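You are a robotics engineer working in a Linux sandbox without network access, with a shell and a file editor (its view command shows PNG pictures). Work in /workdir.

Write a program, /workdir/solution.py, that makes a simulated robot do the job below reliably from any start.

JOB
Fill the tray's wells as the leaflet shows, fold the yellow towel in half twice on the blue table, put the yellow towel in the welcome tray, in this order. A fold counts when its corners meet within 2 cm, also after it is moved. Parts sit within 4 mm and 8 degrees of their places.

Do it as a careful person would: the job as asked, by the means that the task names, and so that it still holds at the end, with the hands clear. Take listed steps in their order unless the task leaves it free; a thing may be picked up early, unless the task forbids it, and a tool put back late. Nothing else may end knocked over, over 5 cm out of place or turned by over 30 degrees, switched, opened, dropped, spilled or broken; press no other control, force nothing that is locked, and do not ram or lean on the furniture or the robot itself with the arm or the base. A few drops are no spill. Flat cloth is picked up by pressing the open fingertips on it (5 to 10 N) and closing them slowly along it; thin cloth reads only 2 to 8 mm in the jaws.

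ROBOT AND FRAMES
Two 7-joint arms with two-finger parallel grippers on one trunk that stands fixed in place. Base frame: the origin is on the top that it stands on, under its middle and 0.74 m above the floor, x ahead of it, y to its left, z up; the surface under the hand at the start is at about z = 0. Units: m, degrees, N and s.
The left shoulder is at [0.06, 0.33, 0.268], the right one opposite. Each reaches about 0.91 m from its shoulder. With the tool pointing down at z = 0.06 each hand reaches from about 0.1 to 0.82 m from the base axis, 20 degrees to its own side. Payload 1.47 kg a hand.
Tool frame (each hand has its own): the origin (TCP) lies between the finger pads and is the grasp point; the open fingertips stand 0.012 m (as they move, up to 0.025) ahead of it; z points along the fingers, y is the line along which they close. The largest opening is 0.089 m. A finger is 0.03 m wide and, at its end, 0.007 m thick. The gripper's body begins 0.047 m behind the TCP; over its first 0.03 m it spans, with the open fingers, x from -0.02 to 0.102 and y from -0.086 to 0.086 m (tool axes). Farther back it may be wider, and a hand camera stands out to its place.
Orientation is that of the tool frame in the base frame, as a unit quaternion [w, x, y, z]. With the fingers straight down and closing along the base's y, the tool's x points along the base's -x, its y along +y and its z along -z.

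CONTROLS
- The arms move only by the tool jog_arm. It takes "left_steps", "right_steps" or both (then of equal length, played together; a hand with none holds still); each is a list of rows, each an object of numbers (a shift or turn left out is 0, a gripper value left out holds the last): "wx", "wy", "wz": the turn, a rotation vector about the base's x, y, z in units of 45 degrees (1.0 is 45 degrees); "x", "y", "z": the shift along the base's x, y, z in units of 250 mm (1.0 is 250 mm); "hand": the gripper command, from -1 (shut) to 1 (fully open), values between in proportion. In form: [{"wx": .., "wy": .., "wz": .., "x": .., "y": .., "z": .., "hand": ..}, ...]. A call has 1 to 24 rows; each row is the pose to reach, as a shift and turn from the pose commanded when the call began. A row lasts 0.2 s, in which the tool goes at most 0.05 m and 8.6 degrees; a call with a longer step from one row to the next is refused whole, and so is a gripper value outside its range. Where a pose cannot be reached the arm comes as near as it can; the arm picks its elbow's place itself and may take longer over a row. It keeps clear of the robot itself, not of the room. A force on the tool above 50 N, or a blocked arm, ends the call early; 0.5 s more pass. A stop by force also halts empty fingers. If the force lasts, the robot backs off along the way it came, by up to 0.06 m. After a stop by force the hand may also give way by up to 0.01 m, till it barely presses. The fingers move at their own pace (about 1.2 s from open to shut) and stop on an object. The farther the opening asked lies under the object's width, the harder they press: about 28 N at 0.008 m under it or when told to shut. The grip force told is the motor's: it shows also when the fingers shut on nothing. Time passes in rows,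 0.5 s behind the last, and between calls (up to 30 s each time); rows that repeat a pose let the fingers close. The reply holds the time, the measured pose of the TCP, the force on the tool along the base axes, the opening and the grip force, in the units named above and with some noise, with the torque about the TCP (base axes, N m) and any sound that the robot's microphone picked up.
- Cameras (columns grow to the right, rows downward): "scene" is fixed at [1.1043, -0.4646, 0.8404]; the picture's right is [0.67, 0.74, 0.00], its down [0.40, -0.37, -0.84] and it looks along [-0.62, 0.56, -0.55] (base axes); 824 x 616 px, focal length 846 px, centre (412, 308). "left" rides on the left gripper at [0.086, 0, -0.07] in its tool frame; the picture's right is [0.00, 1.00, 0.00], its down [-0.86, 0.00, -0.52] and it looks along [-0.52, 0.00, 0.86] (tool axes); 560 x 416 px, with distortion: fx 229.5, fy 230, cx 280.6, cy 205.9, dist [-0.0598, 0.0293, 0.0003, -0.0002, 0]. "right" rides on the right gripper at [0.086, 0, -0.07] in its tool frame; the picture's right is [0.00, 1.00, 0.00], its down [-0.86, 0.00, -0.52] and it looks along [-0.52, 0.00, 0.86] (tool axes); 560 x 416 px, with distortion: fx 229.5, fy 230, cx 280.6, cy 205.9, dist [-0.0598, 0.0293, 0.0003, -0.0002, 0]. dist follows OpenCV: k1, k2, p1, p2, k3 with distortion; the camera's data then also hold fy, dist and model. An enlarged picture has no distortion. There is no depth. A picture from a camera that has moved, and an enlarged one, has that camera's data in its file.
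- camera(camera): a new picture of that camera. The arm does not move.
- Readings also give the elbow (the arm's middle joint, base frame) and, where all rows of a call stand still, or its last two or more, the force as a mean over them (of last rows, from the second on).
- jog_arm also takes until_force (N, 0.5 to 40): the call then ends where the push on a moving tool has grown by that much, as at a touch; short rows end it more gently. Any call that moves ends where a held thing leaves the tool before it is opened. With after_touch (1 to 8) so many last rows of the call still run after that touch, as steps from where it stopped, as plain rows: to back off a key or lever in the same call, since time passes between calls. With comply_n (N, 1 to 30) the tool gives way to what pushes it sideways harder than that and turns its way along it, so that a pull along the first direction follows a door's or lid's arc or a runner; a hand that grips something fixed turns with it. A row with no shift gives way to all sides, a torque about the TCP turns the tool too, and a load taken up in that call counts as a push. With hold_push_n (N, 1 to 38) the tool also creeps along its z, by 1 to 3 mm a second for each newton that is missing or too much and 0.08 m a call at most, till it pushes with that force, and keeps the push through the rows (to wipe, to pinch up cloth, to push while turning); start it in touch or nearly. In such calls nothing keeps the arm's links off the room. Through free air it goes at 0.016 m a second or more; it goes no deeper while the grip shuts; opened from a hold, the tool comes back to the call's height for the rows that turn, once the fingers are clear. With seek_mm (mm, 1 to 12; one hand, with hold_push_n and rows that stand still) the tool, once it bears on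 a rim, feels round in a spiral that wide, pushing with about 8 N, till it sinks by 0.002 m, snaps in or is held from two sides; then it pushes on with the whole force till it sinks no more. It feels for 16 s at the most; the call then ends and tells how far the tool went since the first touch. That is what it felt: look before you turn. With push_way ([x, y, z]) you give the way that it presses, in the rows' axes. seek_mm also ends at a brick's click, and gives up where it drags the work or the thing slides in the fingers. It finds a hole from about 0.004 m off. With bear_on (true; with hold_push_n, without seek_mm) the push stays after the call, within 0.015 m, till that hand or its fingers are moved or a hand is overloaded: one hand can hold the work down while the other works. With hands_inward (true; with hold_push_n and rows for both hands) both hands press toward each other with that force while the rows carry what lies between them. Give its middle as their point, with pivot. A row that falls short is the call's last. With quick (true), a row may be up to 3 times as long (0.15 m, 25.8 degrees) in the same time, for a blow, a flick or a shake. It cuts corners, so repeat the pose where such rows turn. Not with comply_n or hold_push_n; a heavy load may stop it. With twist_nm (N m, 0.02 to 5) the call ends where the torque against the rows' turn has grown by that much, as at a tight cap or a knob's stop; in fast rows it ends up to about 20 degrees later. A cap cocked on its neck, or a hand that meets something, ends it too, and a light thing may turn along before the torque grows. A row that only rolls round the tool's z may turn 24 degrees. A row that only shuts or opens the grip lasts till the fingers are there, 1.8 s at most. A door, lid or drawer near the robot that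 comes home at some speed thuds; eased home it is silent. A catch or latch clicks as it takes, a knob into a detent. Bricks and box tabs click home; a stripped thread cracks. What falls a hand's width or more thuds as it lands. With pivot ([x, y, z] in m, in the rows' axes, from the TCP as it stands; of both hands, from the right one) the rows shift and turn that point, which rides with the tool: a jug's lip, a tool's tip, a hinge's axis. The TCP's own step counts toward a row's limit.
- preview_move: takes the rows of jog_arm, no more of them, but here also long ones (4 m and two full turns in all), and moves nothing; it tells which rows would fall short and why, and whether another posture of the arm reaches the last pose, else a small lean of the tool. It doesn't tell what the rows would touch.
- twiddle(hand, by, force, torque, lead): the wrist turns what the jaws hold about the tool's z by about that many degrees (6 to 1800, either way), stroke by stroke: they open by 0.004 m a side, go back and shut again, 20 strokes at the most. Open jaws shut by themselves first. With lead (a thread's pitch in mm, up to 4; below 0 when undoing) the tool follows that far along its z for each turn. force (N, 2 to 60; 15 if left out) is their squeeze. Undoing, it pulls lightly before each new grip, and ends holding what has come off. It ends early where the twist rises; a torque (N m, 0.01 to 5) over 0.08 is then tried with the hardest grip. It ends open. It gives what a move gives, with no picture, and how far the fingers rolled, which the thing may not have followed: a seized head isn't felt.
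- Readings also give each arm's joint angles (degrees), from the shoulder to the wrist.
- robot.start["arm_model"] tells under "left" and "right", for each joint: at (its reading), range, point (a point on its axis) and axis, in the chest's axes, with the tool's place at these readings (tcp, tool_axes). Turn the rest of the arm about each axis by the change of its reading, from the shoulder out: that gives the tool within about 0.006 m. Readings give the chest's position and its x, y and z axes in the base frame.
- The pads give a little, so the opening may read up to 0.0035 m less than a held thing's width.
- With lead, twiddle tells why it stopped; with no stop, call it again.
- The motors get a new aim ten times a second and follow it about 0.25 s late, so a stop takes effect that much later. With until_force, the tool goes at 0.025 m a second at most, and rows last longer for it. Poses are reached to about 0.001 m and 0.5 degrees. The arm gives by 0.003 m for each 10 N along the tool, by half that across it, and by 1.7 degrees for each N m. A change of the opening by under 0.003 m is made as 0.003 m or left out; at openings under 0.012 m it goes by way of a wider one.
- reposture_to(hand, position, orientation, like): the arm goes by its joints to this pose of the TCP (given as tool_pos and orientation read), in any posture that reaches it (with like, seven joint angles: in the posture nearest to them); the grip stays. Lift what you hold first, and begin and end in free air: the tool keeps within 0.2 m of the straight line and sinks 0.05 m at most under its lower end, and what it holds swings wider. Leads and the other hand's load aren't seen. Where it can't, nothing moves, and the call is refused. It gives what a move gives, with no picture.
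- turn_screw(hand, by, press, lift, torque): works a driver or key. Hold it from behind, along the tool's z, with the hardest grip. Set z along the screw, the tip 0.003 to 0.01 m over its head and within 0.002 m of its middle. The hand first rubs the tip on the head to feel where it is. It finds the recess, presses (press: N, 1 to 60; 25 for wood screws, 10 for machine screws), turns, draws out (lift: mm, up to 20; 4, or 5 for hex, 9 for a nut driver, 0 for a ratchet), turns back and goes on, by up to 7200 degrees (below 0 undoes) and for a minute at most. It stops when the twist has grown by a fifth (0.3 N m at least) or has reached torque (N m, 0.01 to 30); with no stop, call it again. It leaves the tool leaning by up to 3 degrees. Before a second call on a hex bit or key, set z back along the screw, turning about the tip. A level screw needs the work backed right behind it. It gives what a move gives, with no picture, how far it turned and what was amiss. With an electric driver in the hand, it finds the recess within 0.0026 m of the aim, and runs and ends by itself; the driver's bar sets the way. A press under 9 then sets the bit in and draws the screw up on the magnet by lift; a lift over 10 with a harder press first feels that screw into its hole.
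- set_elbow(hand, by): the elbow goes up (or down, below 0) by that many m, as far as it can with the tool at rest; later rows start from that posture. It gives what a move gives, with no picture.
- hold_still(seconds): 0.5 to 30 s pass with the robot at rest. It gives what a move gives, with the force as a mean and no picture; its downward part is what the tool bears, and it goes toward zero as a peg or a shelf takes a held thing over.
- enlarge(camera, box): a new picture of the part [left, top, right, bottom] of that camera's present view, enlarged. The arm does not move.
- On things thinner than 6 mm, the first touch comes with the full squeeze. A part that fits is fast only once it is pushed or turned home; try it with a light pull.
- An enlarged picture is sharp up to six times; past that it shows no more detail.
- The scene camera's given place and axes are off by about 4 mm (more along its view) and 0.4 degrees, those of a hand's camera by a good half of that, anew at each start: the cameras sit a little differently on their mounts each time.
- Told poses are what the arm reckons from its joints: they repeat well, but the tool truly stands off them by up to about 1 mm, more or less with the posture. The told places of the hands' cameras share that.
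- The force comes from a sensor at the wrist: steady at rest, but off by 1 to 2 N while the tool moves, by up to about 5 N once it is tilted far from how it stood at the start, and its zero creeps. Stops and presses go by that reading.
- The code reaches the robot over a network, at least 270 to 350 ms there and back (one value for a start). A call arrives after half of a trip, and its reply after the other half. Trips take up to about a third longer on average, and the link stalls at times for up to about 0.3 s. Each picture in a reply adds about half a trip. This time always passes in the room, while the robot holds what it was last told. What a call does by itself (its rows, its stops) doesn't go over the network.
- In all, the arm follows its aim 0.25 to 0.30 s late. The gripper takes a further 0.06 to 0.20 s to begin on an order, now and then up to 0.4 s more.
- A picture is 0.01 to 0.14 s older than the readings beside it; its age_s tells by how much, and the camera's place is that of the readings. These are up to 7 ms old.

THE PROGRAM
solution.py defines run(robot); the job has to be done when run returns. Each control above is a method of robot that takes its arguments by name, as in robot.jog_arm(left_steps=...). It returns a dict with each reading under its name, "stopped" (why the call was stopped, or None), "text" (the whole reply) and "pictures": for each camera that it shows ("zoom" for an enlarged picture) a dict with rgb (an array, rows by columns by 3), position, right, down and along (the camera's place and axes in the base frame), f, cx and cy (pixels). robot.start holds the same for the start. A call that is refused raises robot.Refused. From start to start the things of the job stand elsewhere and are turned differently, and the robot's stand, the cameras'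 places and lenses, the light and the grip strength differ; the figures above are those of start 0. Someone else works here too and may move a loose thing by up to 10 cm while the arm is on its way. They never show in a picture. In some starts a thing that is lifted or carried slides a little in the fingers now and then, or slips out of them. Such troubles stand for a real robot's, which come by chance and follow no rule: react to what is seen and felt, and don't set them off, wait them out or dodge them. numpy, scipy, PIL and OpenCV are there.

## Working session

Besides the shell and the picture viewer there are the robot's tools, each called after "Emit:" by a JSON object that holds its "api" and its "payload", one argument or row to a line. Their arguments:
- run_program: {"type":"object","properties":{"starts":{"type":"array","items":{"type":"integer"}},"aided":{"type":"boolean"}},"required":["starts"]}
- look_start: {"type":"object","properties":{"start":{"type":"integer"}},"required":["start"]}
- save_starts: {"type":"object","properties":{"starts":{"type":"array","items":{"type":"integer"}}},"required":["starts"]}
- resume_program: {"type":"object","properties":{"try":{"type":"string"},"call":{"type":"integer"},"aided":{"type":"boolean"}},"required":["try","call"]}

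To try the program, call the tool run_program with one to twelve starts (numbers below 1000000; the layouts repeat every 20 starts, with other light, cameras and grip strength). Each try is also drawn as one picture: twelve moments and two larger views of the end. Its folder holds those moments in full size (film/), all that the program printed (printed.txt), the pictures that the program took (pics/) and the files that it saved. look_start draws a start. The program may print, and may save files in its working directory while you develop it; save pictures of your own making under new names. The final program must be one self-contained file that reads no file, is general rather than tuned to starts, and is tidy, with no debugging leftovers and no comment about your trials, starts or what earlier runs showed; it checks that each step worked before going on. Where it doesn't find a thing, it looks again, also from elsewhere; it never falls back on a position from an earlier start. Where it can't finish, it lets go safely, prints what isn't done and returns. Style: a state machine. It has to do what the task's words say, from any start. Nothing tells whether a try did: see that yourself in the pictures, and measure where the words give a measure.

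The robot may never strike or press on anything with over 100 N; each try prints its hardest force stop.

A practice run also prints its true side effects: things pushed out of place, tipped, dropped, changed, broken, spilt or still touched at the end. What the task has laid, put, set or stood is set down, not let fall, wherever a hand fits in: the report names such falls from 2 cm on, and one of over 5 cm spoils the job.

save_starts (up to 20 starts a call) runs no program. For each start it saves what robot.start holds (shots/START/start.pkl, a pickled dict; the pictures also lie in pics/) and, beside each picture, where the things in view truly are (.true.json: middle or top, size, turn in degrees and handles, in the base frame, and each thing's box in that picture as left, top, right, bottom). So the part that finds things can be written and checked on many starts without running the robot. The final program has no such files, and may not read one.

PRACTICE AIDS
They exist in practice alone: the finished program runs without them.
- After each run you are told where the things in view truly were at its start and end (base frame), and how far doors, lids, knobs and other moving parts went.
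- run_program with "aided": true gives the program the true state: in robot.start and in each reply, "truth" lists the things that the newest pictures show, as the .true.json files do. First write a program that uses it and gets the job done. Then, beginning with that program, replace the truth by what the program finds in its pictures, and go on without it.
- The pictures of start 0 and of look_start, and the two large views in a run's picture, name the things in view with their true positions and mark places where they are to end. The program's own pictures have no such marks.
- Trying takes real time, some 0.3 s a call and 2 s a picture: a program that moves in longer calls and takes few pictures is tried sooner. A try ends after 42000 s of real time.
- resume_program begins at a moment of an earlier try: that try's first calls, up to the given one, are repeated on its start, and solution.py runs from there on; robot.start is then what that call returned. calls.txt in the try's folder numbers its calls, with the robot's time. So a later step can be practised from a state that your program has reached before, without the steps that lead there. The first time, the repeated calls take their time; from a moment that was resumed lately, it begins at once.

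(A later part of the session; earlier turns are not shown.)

View /workdir/view/a.jpg

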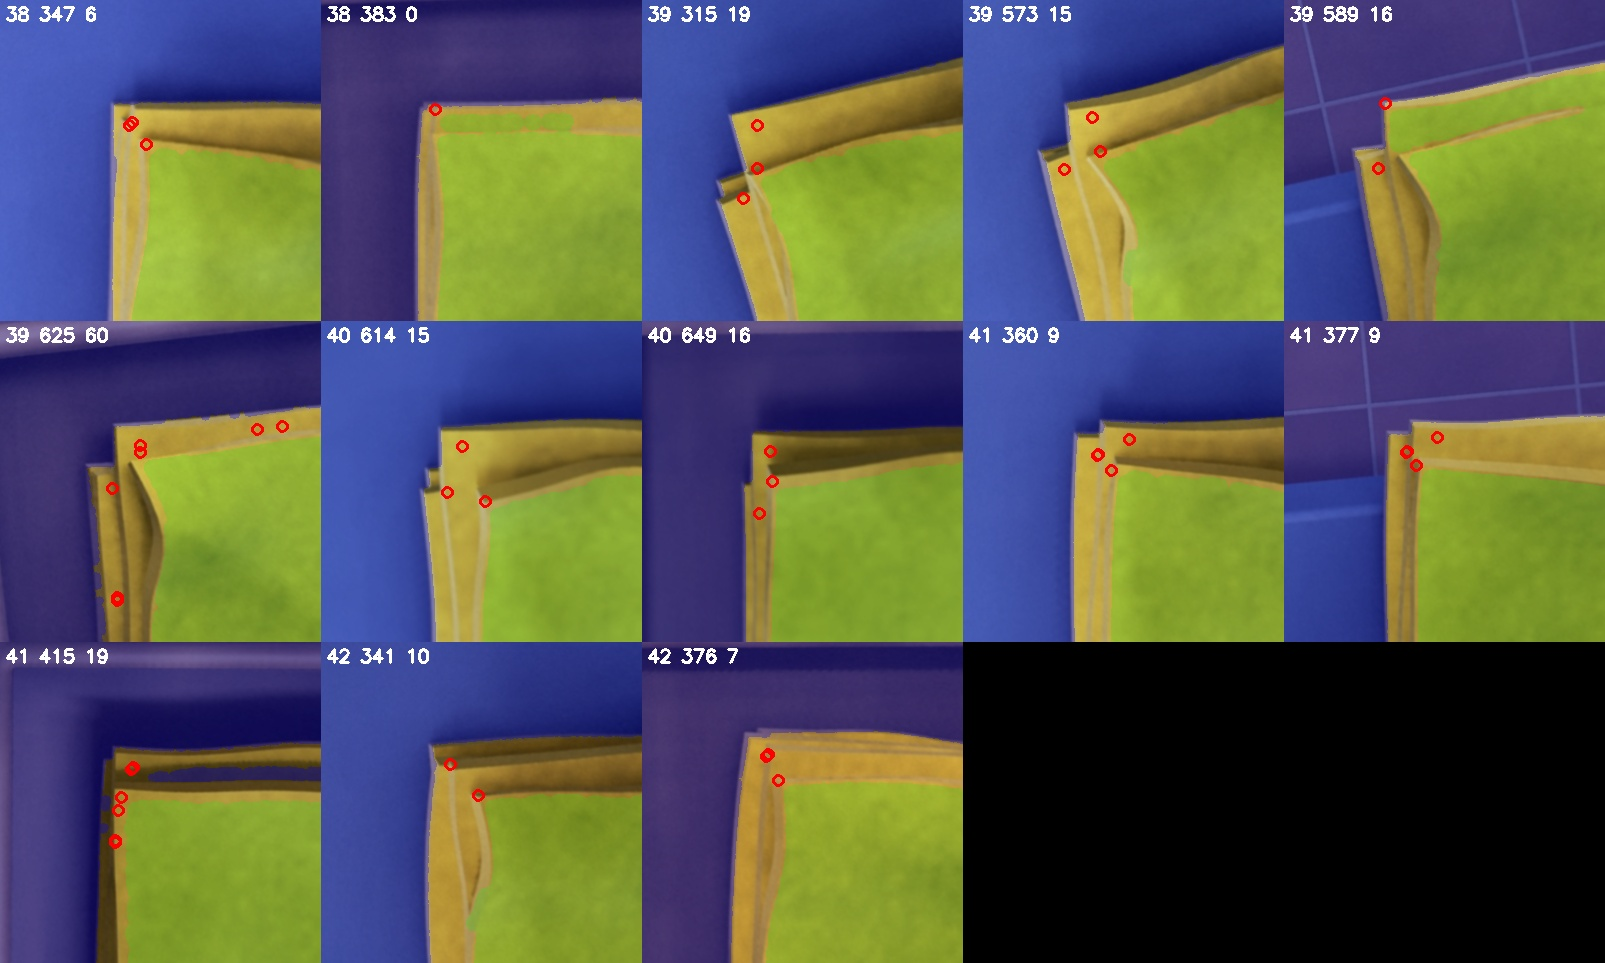

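```bash
cd /workdir/dev; ls; wc -l p*.py; cat p5_outline.py
```

```text
__pycache__
bak
balls0.pkl
balls1.pkl
build.py
corners.pkl
dat.py
dbg.py
final.py
go.py
kin.py
lg
lib0.py
lying.pkl
mm.py
mock.py
mont.py
mounts.pkl
mounts2.pkl
o0.txt
o1.txt
o_05.txt
o_1015.txt
o_1520.txt
o_510.txt
p1_motion.py
p2_view.py
p3_things.py
p3b_fit.py
p3c_find.py
p4_plan.py
p5_outline.py
p6_parts.py
p7_towel.py
prevq.pkl
probes.pkl
queue.txt
seated.pkl
t1.py
t10.py
t11.py
t12.py
t13.py
t14.py
t15.py
t16.py
t17.py
t18.py
t19.py
t2.py
t20.py
t21.py
t22.py
t23.py
t24.py
t25.py
t26.py
t27.py
t28.py
t29.py
t3.py
t30.py
t31.py
t32.py
t33.py
t34.py
t35.py
t36.py
t37.py
t38.py
t39.py
t4.py
t40.py
t41.py
t42.py
t43.py
t44.py
t45.py
t46.py
t47.py
t48.py
t49.py
t5.py
t50.py
t51.py
t52.py
t53.py
t54.py
t55.py
t56.py
t57.py
t58.py
t59.py
t6.py
t60.py
t61.py
t62.py
t63.py
t64.py
t65.py
t66.py
t7.py
t8.py
t9.py
tl.py
variant.txt
x1.py
x10.py
x11.py
x12.py
x13.py
x14.py
x15.py
x16.py
x17.py
x18.py
x19.py
x2.py
x20.py
x21.py
x22.py
x23.py
x24.py
x25.py
x26.py
x27.py
x28.py
x29.py
x3.py
x30.py
x4.py
x5.py
x6.py
x7.py
x8.py
x9.py
   488 p1_motion.py
   144 p2_view.py
    95 p3_things.py
   154 p3b_fit.py
   202 p3c_find.py
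   137 p4_plan.py
   263 p5_outline.py
   534 p6_parts.py
   684 p7_towel.py
  2701 total
from p4_plan import *
#<
# ----------------------------------------------------------------------------
# The towel's outline
# ----------------------------------------------------------------------------

TOWEL_LENGTH, TOWEL_WIDTH = 0.495, 0.3     # roughly; the folds go by what is measured
LAYER = 0.006                              # its thickness
STRIPE_WIDTH = 0.042                       # the most that shows of its white stripe
WHOLE_TABLE = Grid((0.3, 0.22), (0.56, 1.42), 0.0015)
SPACING = 0.002                            # between the points of an outline

# index: its place in the outline; sides: the two edges' directions away from it; quality: 1 for a crisp right angle
Corner = namedtuple("Corner", "p index sides quality")


def left_of(v):
    return np.stack([-v[..., 1], v[..., 0]], -1)


def fit_line(points):
    """A point of the best line through the points, its direction (first to last) and how far they stray."""
    middle = points.mean(0)
    _, spread, axes = np.linalg.svd(points - middle, full_matrices=False)
    return middle, axes[0] * np.sign(axes[0] @ (points[-1] - points[0]) + 1e-12), spread[1] / np.sqrt(len(points))


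def border_of(mask):
    """The cells round a mask's largest blob, anticlockwise."""
    return max(cv2.findContours(mask.astype(np.uint8), cv2.RETR_EXTERNAL, cv2.CHAIN_APPROX_NONE)[0], key=len)[::-1, 0].astype(float)


def bends_of(ring, span):
    """How far a closed line turns left at each point, between the points `span` places before and after it."""
    ahead, behind = np.roll(ring, -span, 0) - ring, ring - np.roll(ring, span, 0)
    return np.degrees(np.arctan2((left_of(behind) * ahead).sum(1), (behind * ahead).sum(1)))


def cloth_in(view, grid, spots):
    """For each spot of a grid, whether a hand's camera shows the towel there, and whether it sees the spot at all."""
    gripper = cv2.morphologyEx((view.colour("black") > 0.5).astype(np.uint8), cv2.MORPH_OPEN, disc(2))
    gripper = cv2.dilate(gripper, disc(5)).astype(np.float32)
    gripper[-45:] = 1
    seen = view.sees(spots) & (view.sample(gripper, spots) < 0.5)
    yellow, stripe = (view.sample(view.colour(name), spots) * seen for name in ("yellow", "stripe"))
    beside_yellow = ndimage.distance_transform_edt(yellow < 0.5) * grid.cell < STRIPE_WIDTH
    return np.maximum(yellow, stripe * beside_yellow * (spots[..., 0] < TABLE_FRONT - 0.015)), seen


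def table_front(view, y):
    """The x of the table's front edge near this y, from a camera over the table; None if it does not show."""
    spots = Grid((TABLE_FRONT, y), (0.08, 0.6), 0.001).points(0.0)[::8]
    on_table = view.sample(view.colour("table"), spots) > 0.5
    rows = on_table[view.sees(spots, 8).all(1) & on_table[:, :12].all(1) & ~on_table[:, -12:].any(1)]
    if len(rows) < 8:
        return None
    low, middle, high = np.percentile(rows.sum(1), [25, 50, 75])
    return spots[0, 0, 0] + 0.001 * middle if high - low < 5 else None


class Outline:
    """The towel as it lies on a level plane: its mask, its outline (anticlockwise) and the corners in that."""

    def __init__(self, views, grid=WHOLE_TABLE, level=0.004):
        self.grid = grid
        spots = grid.points(level)
        cloth, nearest = np.ones(grid.shape), np.full(grid.shape, np.inf)
        self.contrast = np.zeros(grid.shape)     # how sharply the lightness changes, per metre
        for view in views:
            shown, seen = cloth_in(view, grid, spots)
            cloth = np.where(seen, np.minimum(cloth, shown), cloth)
            distance = np.where(seen, np.linalg.norm(spots - view.position, axis=2), np.inf)
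            contrast = ndimage.gaussian_gradient_magnitude(view.sample(view.tones, spots)[..., 2], 1.2) / grid.cell
            self.contrast, nearest = np.where(distance < nearest, contrast, self.contrast), np.minimum(distance, nearest)
        self.known = np.isfinite(nearest)
        mask = ((cloth > 0.5) & self.known).astype(np.uint8)
        mask = cv2.morphologyEx(cv2.morphologyEx(mask, cv2.MORPH_CLOSE, disc(2)), cv2.MORPH_OPEN, np.ones((3, 3), np.uint8))
        self.mask = ndimage.binary_fill_holes(largest_blob(mask))
        self.area = self.mask.sum() * grid.cell ** 2
        self.points, self.real, self.corners = np.zeros((0, 2)), np.zeros(0, bool), []
        if self.area > 0.002:
            self.trace(ndimage.binary_erosion(self.known, iterations=3))

    def trace(self, known):
        ring = self.grid.to_xy(ndimage.gaussian_filter1d(border_of(self.mask), 1.0, axis=0, mode="wrap"))
        way = np.concatenate([[0.0], np.cumsum(np.linalg.norm(np.diff(ring, axis=0, append=ring[:1]), axis=1))])
        marks = np.arange(0.0, way[-1], SPACING)
        self.points = np.stack([np.interp(marks, way, np.append(column, column[0])) for column in ring.T], 1)
        self.real = self.grid.read(known, self.points) > 0.5
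        self.bends = bends_of(self.points, 9)
        peaks = (self.bends > 40) & (self.bends == ndimage.maximum_filter1d(self.bends, 19, mode="wrap"))
        for index in np.flatnonzero(peaks):
            if self.real.take(range(index - 10, index + 11), mode="wrap").all():
                self.corners.append(self.corner_at(index))

    def corner_at(self, index):
        lines = []
        for sign in (-1, 1):
            some = (index + sign * np.arange(3, 19)) % len(self.points)
            lines.append(fit_line(self.points[some[self.real[some]]]))
        (a, u, stray_a), (b, v, stray_b) = lines
        tip = self.points[index]
        if abs(left_of(u) @ v) < 0.3:
            return Corner(tip, index, (u, v), 0.0)
        crossing = a + u * (left_of(v) @ (b - a)) / (left_of(v) @ u)
        blunt = np.linalg.norm(crossing - tip)
        quality = (band(np.degrees(np.arccos(u @ v)), 76.0, 104.0, 22.0) * ramp(blunt, 0.012, 0.005)
                   * ramp(max(stray_a, stray_b), 0.0025, 0.001))
        return Corner(crossing if blunt < 0.008 else tip, index, (u, v), float(quality))

    @property
    def middle(self):
        return self.grid.to_xy(np.mean(np.nonzero(self.mask), 1)[::-1])

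    @property
    def core(self):
        """The place that lies deepest inside the outline."""
        return self.grid.to_xy(np.unravel_index(ndimage.distance_transform_edt(self.mask).argmax(), self.mask.shape)[::-1])

    def between(self, first, second):
        """The indices of the outline from one corner on to another."""
        return (first.index + np.arange((second.index - first.index) % len(self.points) + 1)) % len(self.points)

    def is_hem(self, first, second):
        """Whether the outline runs smoothly and nearly straight from one corner on to the other."""
        run = self.between(first, second)
        chord = np.linalg.norm(second.p - first.p)
        return len(run) > 40 and len(run) * SPACING < 1.08 * chord and np.abs(self.bends[run[12:-12]]).max() < 25

    def waviness(self, first, second):
        """How far the outline from one corner on to the other strays from a smooth bow."""
        along = unit(second.p - first.p)
        points = self.points[self.between(first, second)][4:-4]
        way, aside = points @ along, points @ left_of(along)
        return float(np.abs(aside - np.polyval(np.polyfit(way, aside, 2), way)).max())

    def edge_share(self, first, second):
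        """For how much of the way between two places an edge shows: the outline, or a hem that lies on top."""
        chord = second - first
        offsets = np.arange(-0.045, 0.0451, 0.0015)
        spots = np.linspace(first, second, 90)[:, None] + offsets[:, None] * left_of(unit(chord))
        on_outline = np.abs(np.gradient(self.grid.read(self.mask, spots), axis=1)) > 0.1
        evidence = np.maximum(on_outline, ramp(self.grid.read(self.contrast, spots), 6.0, 12.0))
        near_chord = np.where(np.abs(offsets) < 0.016, 0.0, -np.inf)
        best = near_chord
        for row in evidence:
            best = ndimage.maximum_filter1d(best, 3) + row
        return float((best + near_chord).max() / len(evidence))

    def corner_near(self, xy, reach):
        near = [corner for corner in self.corners if np.linalg.norm(corner.p - xy) < reach]
        return min(near, key=lambda corner: np.linalg.norm(corner.p - xy) - 0.02 * corner.quality, default=None)

    def farthest(self, way):
        return self.points[(self.points @ way).argmax()]

    def tips(self):
        """The places where the towel juts out, those first that look most like one of its own corners."""
        def merit(corner):
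            inside = corner.p + np.array(list(itertools.product(np.arange(0.008, 0.045, 0.004), repeat=2))) @ corner.sides
            return corner.quality - 0.01 * np.percentile(self.grid.read(self.contrast, inside), 90)

        return ([corner.p for corner in sorted(self.corners, key=merit, reverse=True)]
                + [self.farthest(way) for way in direction(np.arange(0.0, 360.0, 45.0)).T])

    def covers(self, xy):
        return self.grid.read(self.mask, xy) > 0.5

    def fills(self, box):
        """Whether the towel lies in this rectangle, as far as it was seen."""
        ring = np.array([place for place in itertools.product(np.linspace(-1.0, 1.0, 7), repeat=2) if max(map(abs, place)) == 1.0])
        agreed = []
        for margin in (-0.02, 0.02):
            spots = box.middle + ring * (np.array([box.length, box.width]) / 2 + margin) @ [box.along, left_of(box.along)]
            agreed.extend((self.covers(spots) == (margin < 0.0))[self.grid.read(self.known, spots) > 0.5])
        return len(agreed) > 0 and np.mean(agreed) > 0.85

    def pillars(self):
        """Upright cylinders that cover the towel as a heap."""
        depth = ndimage.distance_transform_edt(self.mask)[::12, ::12] * self.grid.cell
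        xy = self.grid.points(0.0)[::12, ::12][depth > 0.015]
        tops = np.minimum(0.012 + depth[depth > 0.015], 0.065)
        return np.column_stack([xy[:, :2], np.full(len(xy), 0.012), tops])

    def pinch_spot(self, tip, along, opening):
        """The place nearest to a tip where both fingertips, closing along this direction, stand on cloth."""
        across = left_of(along)
        feet = np.array([side * (opening / 2 + out) * along + width * across
                         for side in (-1, 1) for out in (0.0, 0.0095) for width in (-0.018, 0.0, 0.018)])
        spots = Grid(tip, (0.16, 0.16), 0.002, heading(along)).points(0.0)[..., :2].reshape(-1, 2)
        costs = np.linalg.norm(spots - tip, axis=1) + 0.012 * (~self.covers(spots[:, None] + feet)).sum(1)
        return spots[costs.argmin()]


def around(xy, size=0.24):
    return Grid(xy, (size, size), 0.001)


def long_hems(outline, slack):
    """The long hems that show at the towel's front, the best first, as (left end, right end, whether it lies flat and free).

    Their ends may be nearer together by `slack` than those of a straight hem.
    """
    options = []
    for left, right in itertools.permutations(outline.corners, 2):
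        span, along = np.linalg.norm(left.p - right.p), unit(left.p - right.p)
        in_front = ((left.p - outline.points) @ left_of(along)).max()
        crisp = max(left.quality * (-left.sides[0] @ along > 0.9), right.quality * (right.sides[1] @ along > 0.9))
        if not -slack < span - TOWEL_LENGTH < 0.045 or along[1] < 0.5 or in_front > 0.15 or crisp < 0.5:
            continue
        free = span > TOWEL_LENGTH - 0.045 and outline.is_hem(right, left)
        if free or outline.edge_share(left.p, right.p) > 0.9:
            merit = free + left.quality + right.quality - 20.0 * abs(span - TOWEL_LENGTH)
            options.append((merit, left.p, right.p, free and min(left.quality, right.quality) > 0.4))
    return [option[1:] for option in sorted(options, key=lambda option: -option[0])]


def corner_spread(view, corner, floor, top):
    """How far apart the layers' tips lie at a corner of the folded towel, from an enlarged picture.

    The lower tips show in the outline, and the top one as the tip of the innermost face without edges.
    """
    inward = unit(sum(corner.sides))
    grid = Grid(corner.p + 0.015 * inward, (0.08, 0.08), 0.00025, heading(inward) - 45.0)
    spots = grid.points(top)
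    tones, depth = view.sample(view.tones, spots), (spots[..., :2] - corner.p) @ inward
    cloth = (view.sample(view.colour("yellow"), spots) > 0.5) & (tones[..., 2] > np.median(tones[depth > 0.03, 2]) - 1.0)
    cloth = ndimage.binary_fill_holes(largest_blob(cv2.morphologyEx(cloth.astype(np.uint8), cv2.MORPH_CLOSE, disc(4))))
    if cloth.mean() < 0.2:
        return None
    fine, coarse = (np.stack(np.gradient(cv2.GaussianBlur(tones, (0, 0), blur), axis=(0, 1))) for blur in (1.5, 8))
    contrast = np.sqrt((((fine - coarse) * [0.6, 0.0, 1.0]) ** 2).sum((0, 3)))
    plain = cloth & (contrast < max(0.0125, 3 * np.median(contrast[cloth])))
    faces, count = ndimage.label(cv2.morphologyEx(plain.astype(np.uint8), cv2.MORPH_OPEN, disc(8)))
    if not count:
        return None
    face = faces == 1 + np.argmax(ndimage.sum(np.exp(depth / 0.006), faces, np.arange(count) + 1))
    tips = [spots[face][depth[face].argmin(), :2] - 0.003 * inward]
    ring = grid.to_xy(border_of(cv2.GaussianBlur(cloth.astype(np.float32), (0, 0), 2) > 0.5))
    bends = bends_of(ring, 14)
    sharp = (bends > 35) & (bends == ndimage.maximum_filter1d(bends, 15, mode="wrap"))
    for tip in [ring[(ring @ inward).argmin()], *ring[sharp & (np.linalg.norm(ring - corner.p, axis=1) < 0.035)]]:
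        if np.linalg.norm(tip - tips[0]) > 0.004:
            tips.append(view.on_level(view.project(at(tip, top)), floor + LAYER)[:2])
    return float(np.linalg.norm(np.array(tips)[:, None] - tips, axis=2).max())


class Rectangle(namedtuple("Rectangle", "middle along length width fill")):
    """The box round an outline, and the share of it that is cloth."""

    def corner(self, lengthwise, sideways):
        return self.middle + self.length / 2 * lengthwise + self.width / 2 * sideways

    def measures(self, length, width):
        return -0.02 < self.length - length < 0.035 and -0.015 < self.width - width < 0.032 and self.fill > 0.85


def rectangle_of(outline):
    if not len(outline.points):
        return Rectangle(np.zeros(2), direction(90.0), 0.0, 0.0, 0.0)
    (x, y), (a, b), angle = cv2.minAreaRect(outline.points.astype(np.float32) * 1000)
    along = direction(wrap(angle + 90.0 * (b > a) - 90.0, 180.0) + 90.0)
    return Rectangle(np.array([x, y]) / 1000, along, max(a, b) / 1000, min(a, b) / 1000, outline.area * 1e6 / (a * b))
```

```bash
cd /workdir/dev; cat t66.py; cat t62.py; ls /workdir
```

```text
from t48 import *
import p5_outline, inspect
src=inspect.getsource(p5_outline.corner_spread).replace("    return float(np.linalg.norm(np.array(tips)","""    im=view.sample(view.rgb,spots)[...,::-1].clip(0,255).astype(np.uint8).copy(); im[~cloth]=im[~cloth]*0.7+np.array([76,0,0]); im[face]=im[face]*0.8+np.array([0,50,0])
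    for t in tips: cv2.circle(im,tuple(grid.to_cell(t).round().astype(int).tolist()),5,(0,0,255),2)
    IMS.append(im)
    return float(np.linalg.norm(np.array(tips)""")
IMS=[]; exec(src)
for a in sys.argv[1:]:
  for d in sorted(glob.glob(f'/workdir/runs/{a}*')):
    run,s=d.split('/')[-1].split('_start')
    for st,fs in pics_by_state(run,s):
        for f,z in zip(fs,fs[1:]):
            if 'zoom' in z and st in('CHECK_PACKET','CHECK_STOWED'):
                floor=0.006*(st=='CHECK_STOWED'); top=floor+0.024; v=view_of(f); j=json.load(open(z[:-3]+'json')); j['rgb']=cv2.imread(z)[...,::-1]; zv=View(j,None,v.table_colour)
                spot=zv.on_level(zv.size/2,top)[:2]; k=Outline([v],around(spot),(floor+top)/2).corner_near(spot,0.035)
                e=corner_spread(zv,k,floor,top); cv2.putText(IMS[-1],f'{s} {os.path.basename(z)[:3]} {e*1000:.0f}',(5,20),0,0.6,(255,255,255),2)
while len(IMS)%5: IMS.append(IMS[0]*0)
cv2.imwrite('/workdir/view/a.jpg',np.vstack([np.hstack(IMS[k:k+5]) for k in range(0,len(IMS),5)]))
from t60 import *
seen=set(); out={2:[],4:[]}
for o in sorted(S,key=lambda o:(len(o['c']),spread(o['c']))):
    key=(o['f'].split('/')[3],round(spread(o['c'])),round(o['cam'][2],2),round(o['cam'][0],1),round(o['cam'][1],1))
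    if key in seen or o['cam'][2]>0.205: continue
    seen.add(key); out[len(o['c'])].append('%.0f>%.0f'%(spread(o['c']),1000*(corner_spread(zview(o),Corner(o['p'],0,o['sides'],1),o['floor'],o['top']) or -1)))
for k in out: print(' '.join(out[k]))
dev
pics
runs
shots
solution.py
start0
starts
view
```

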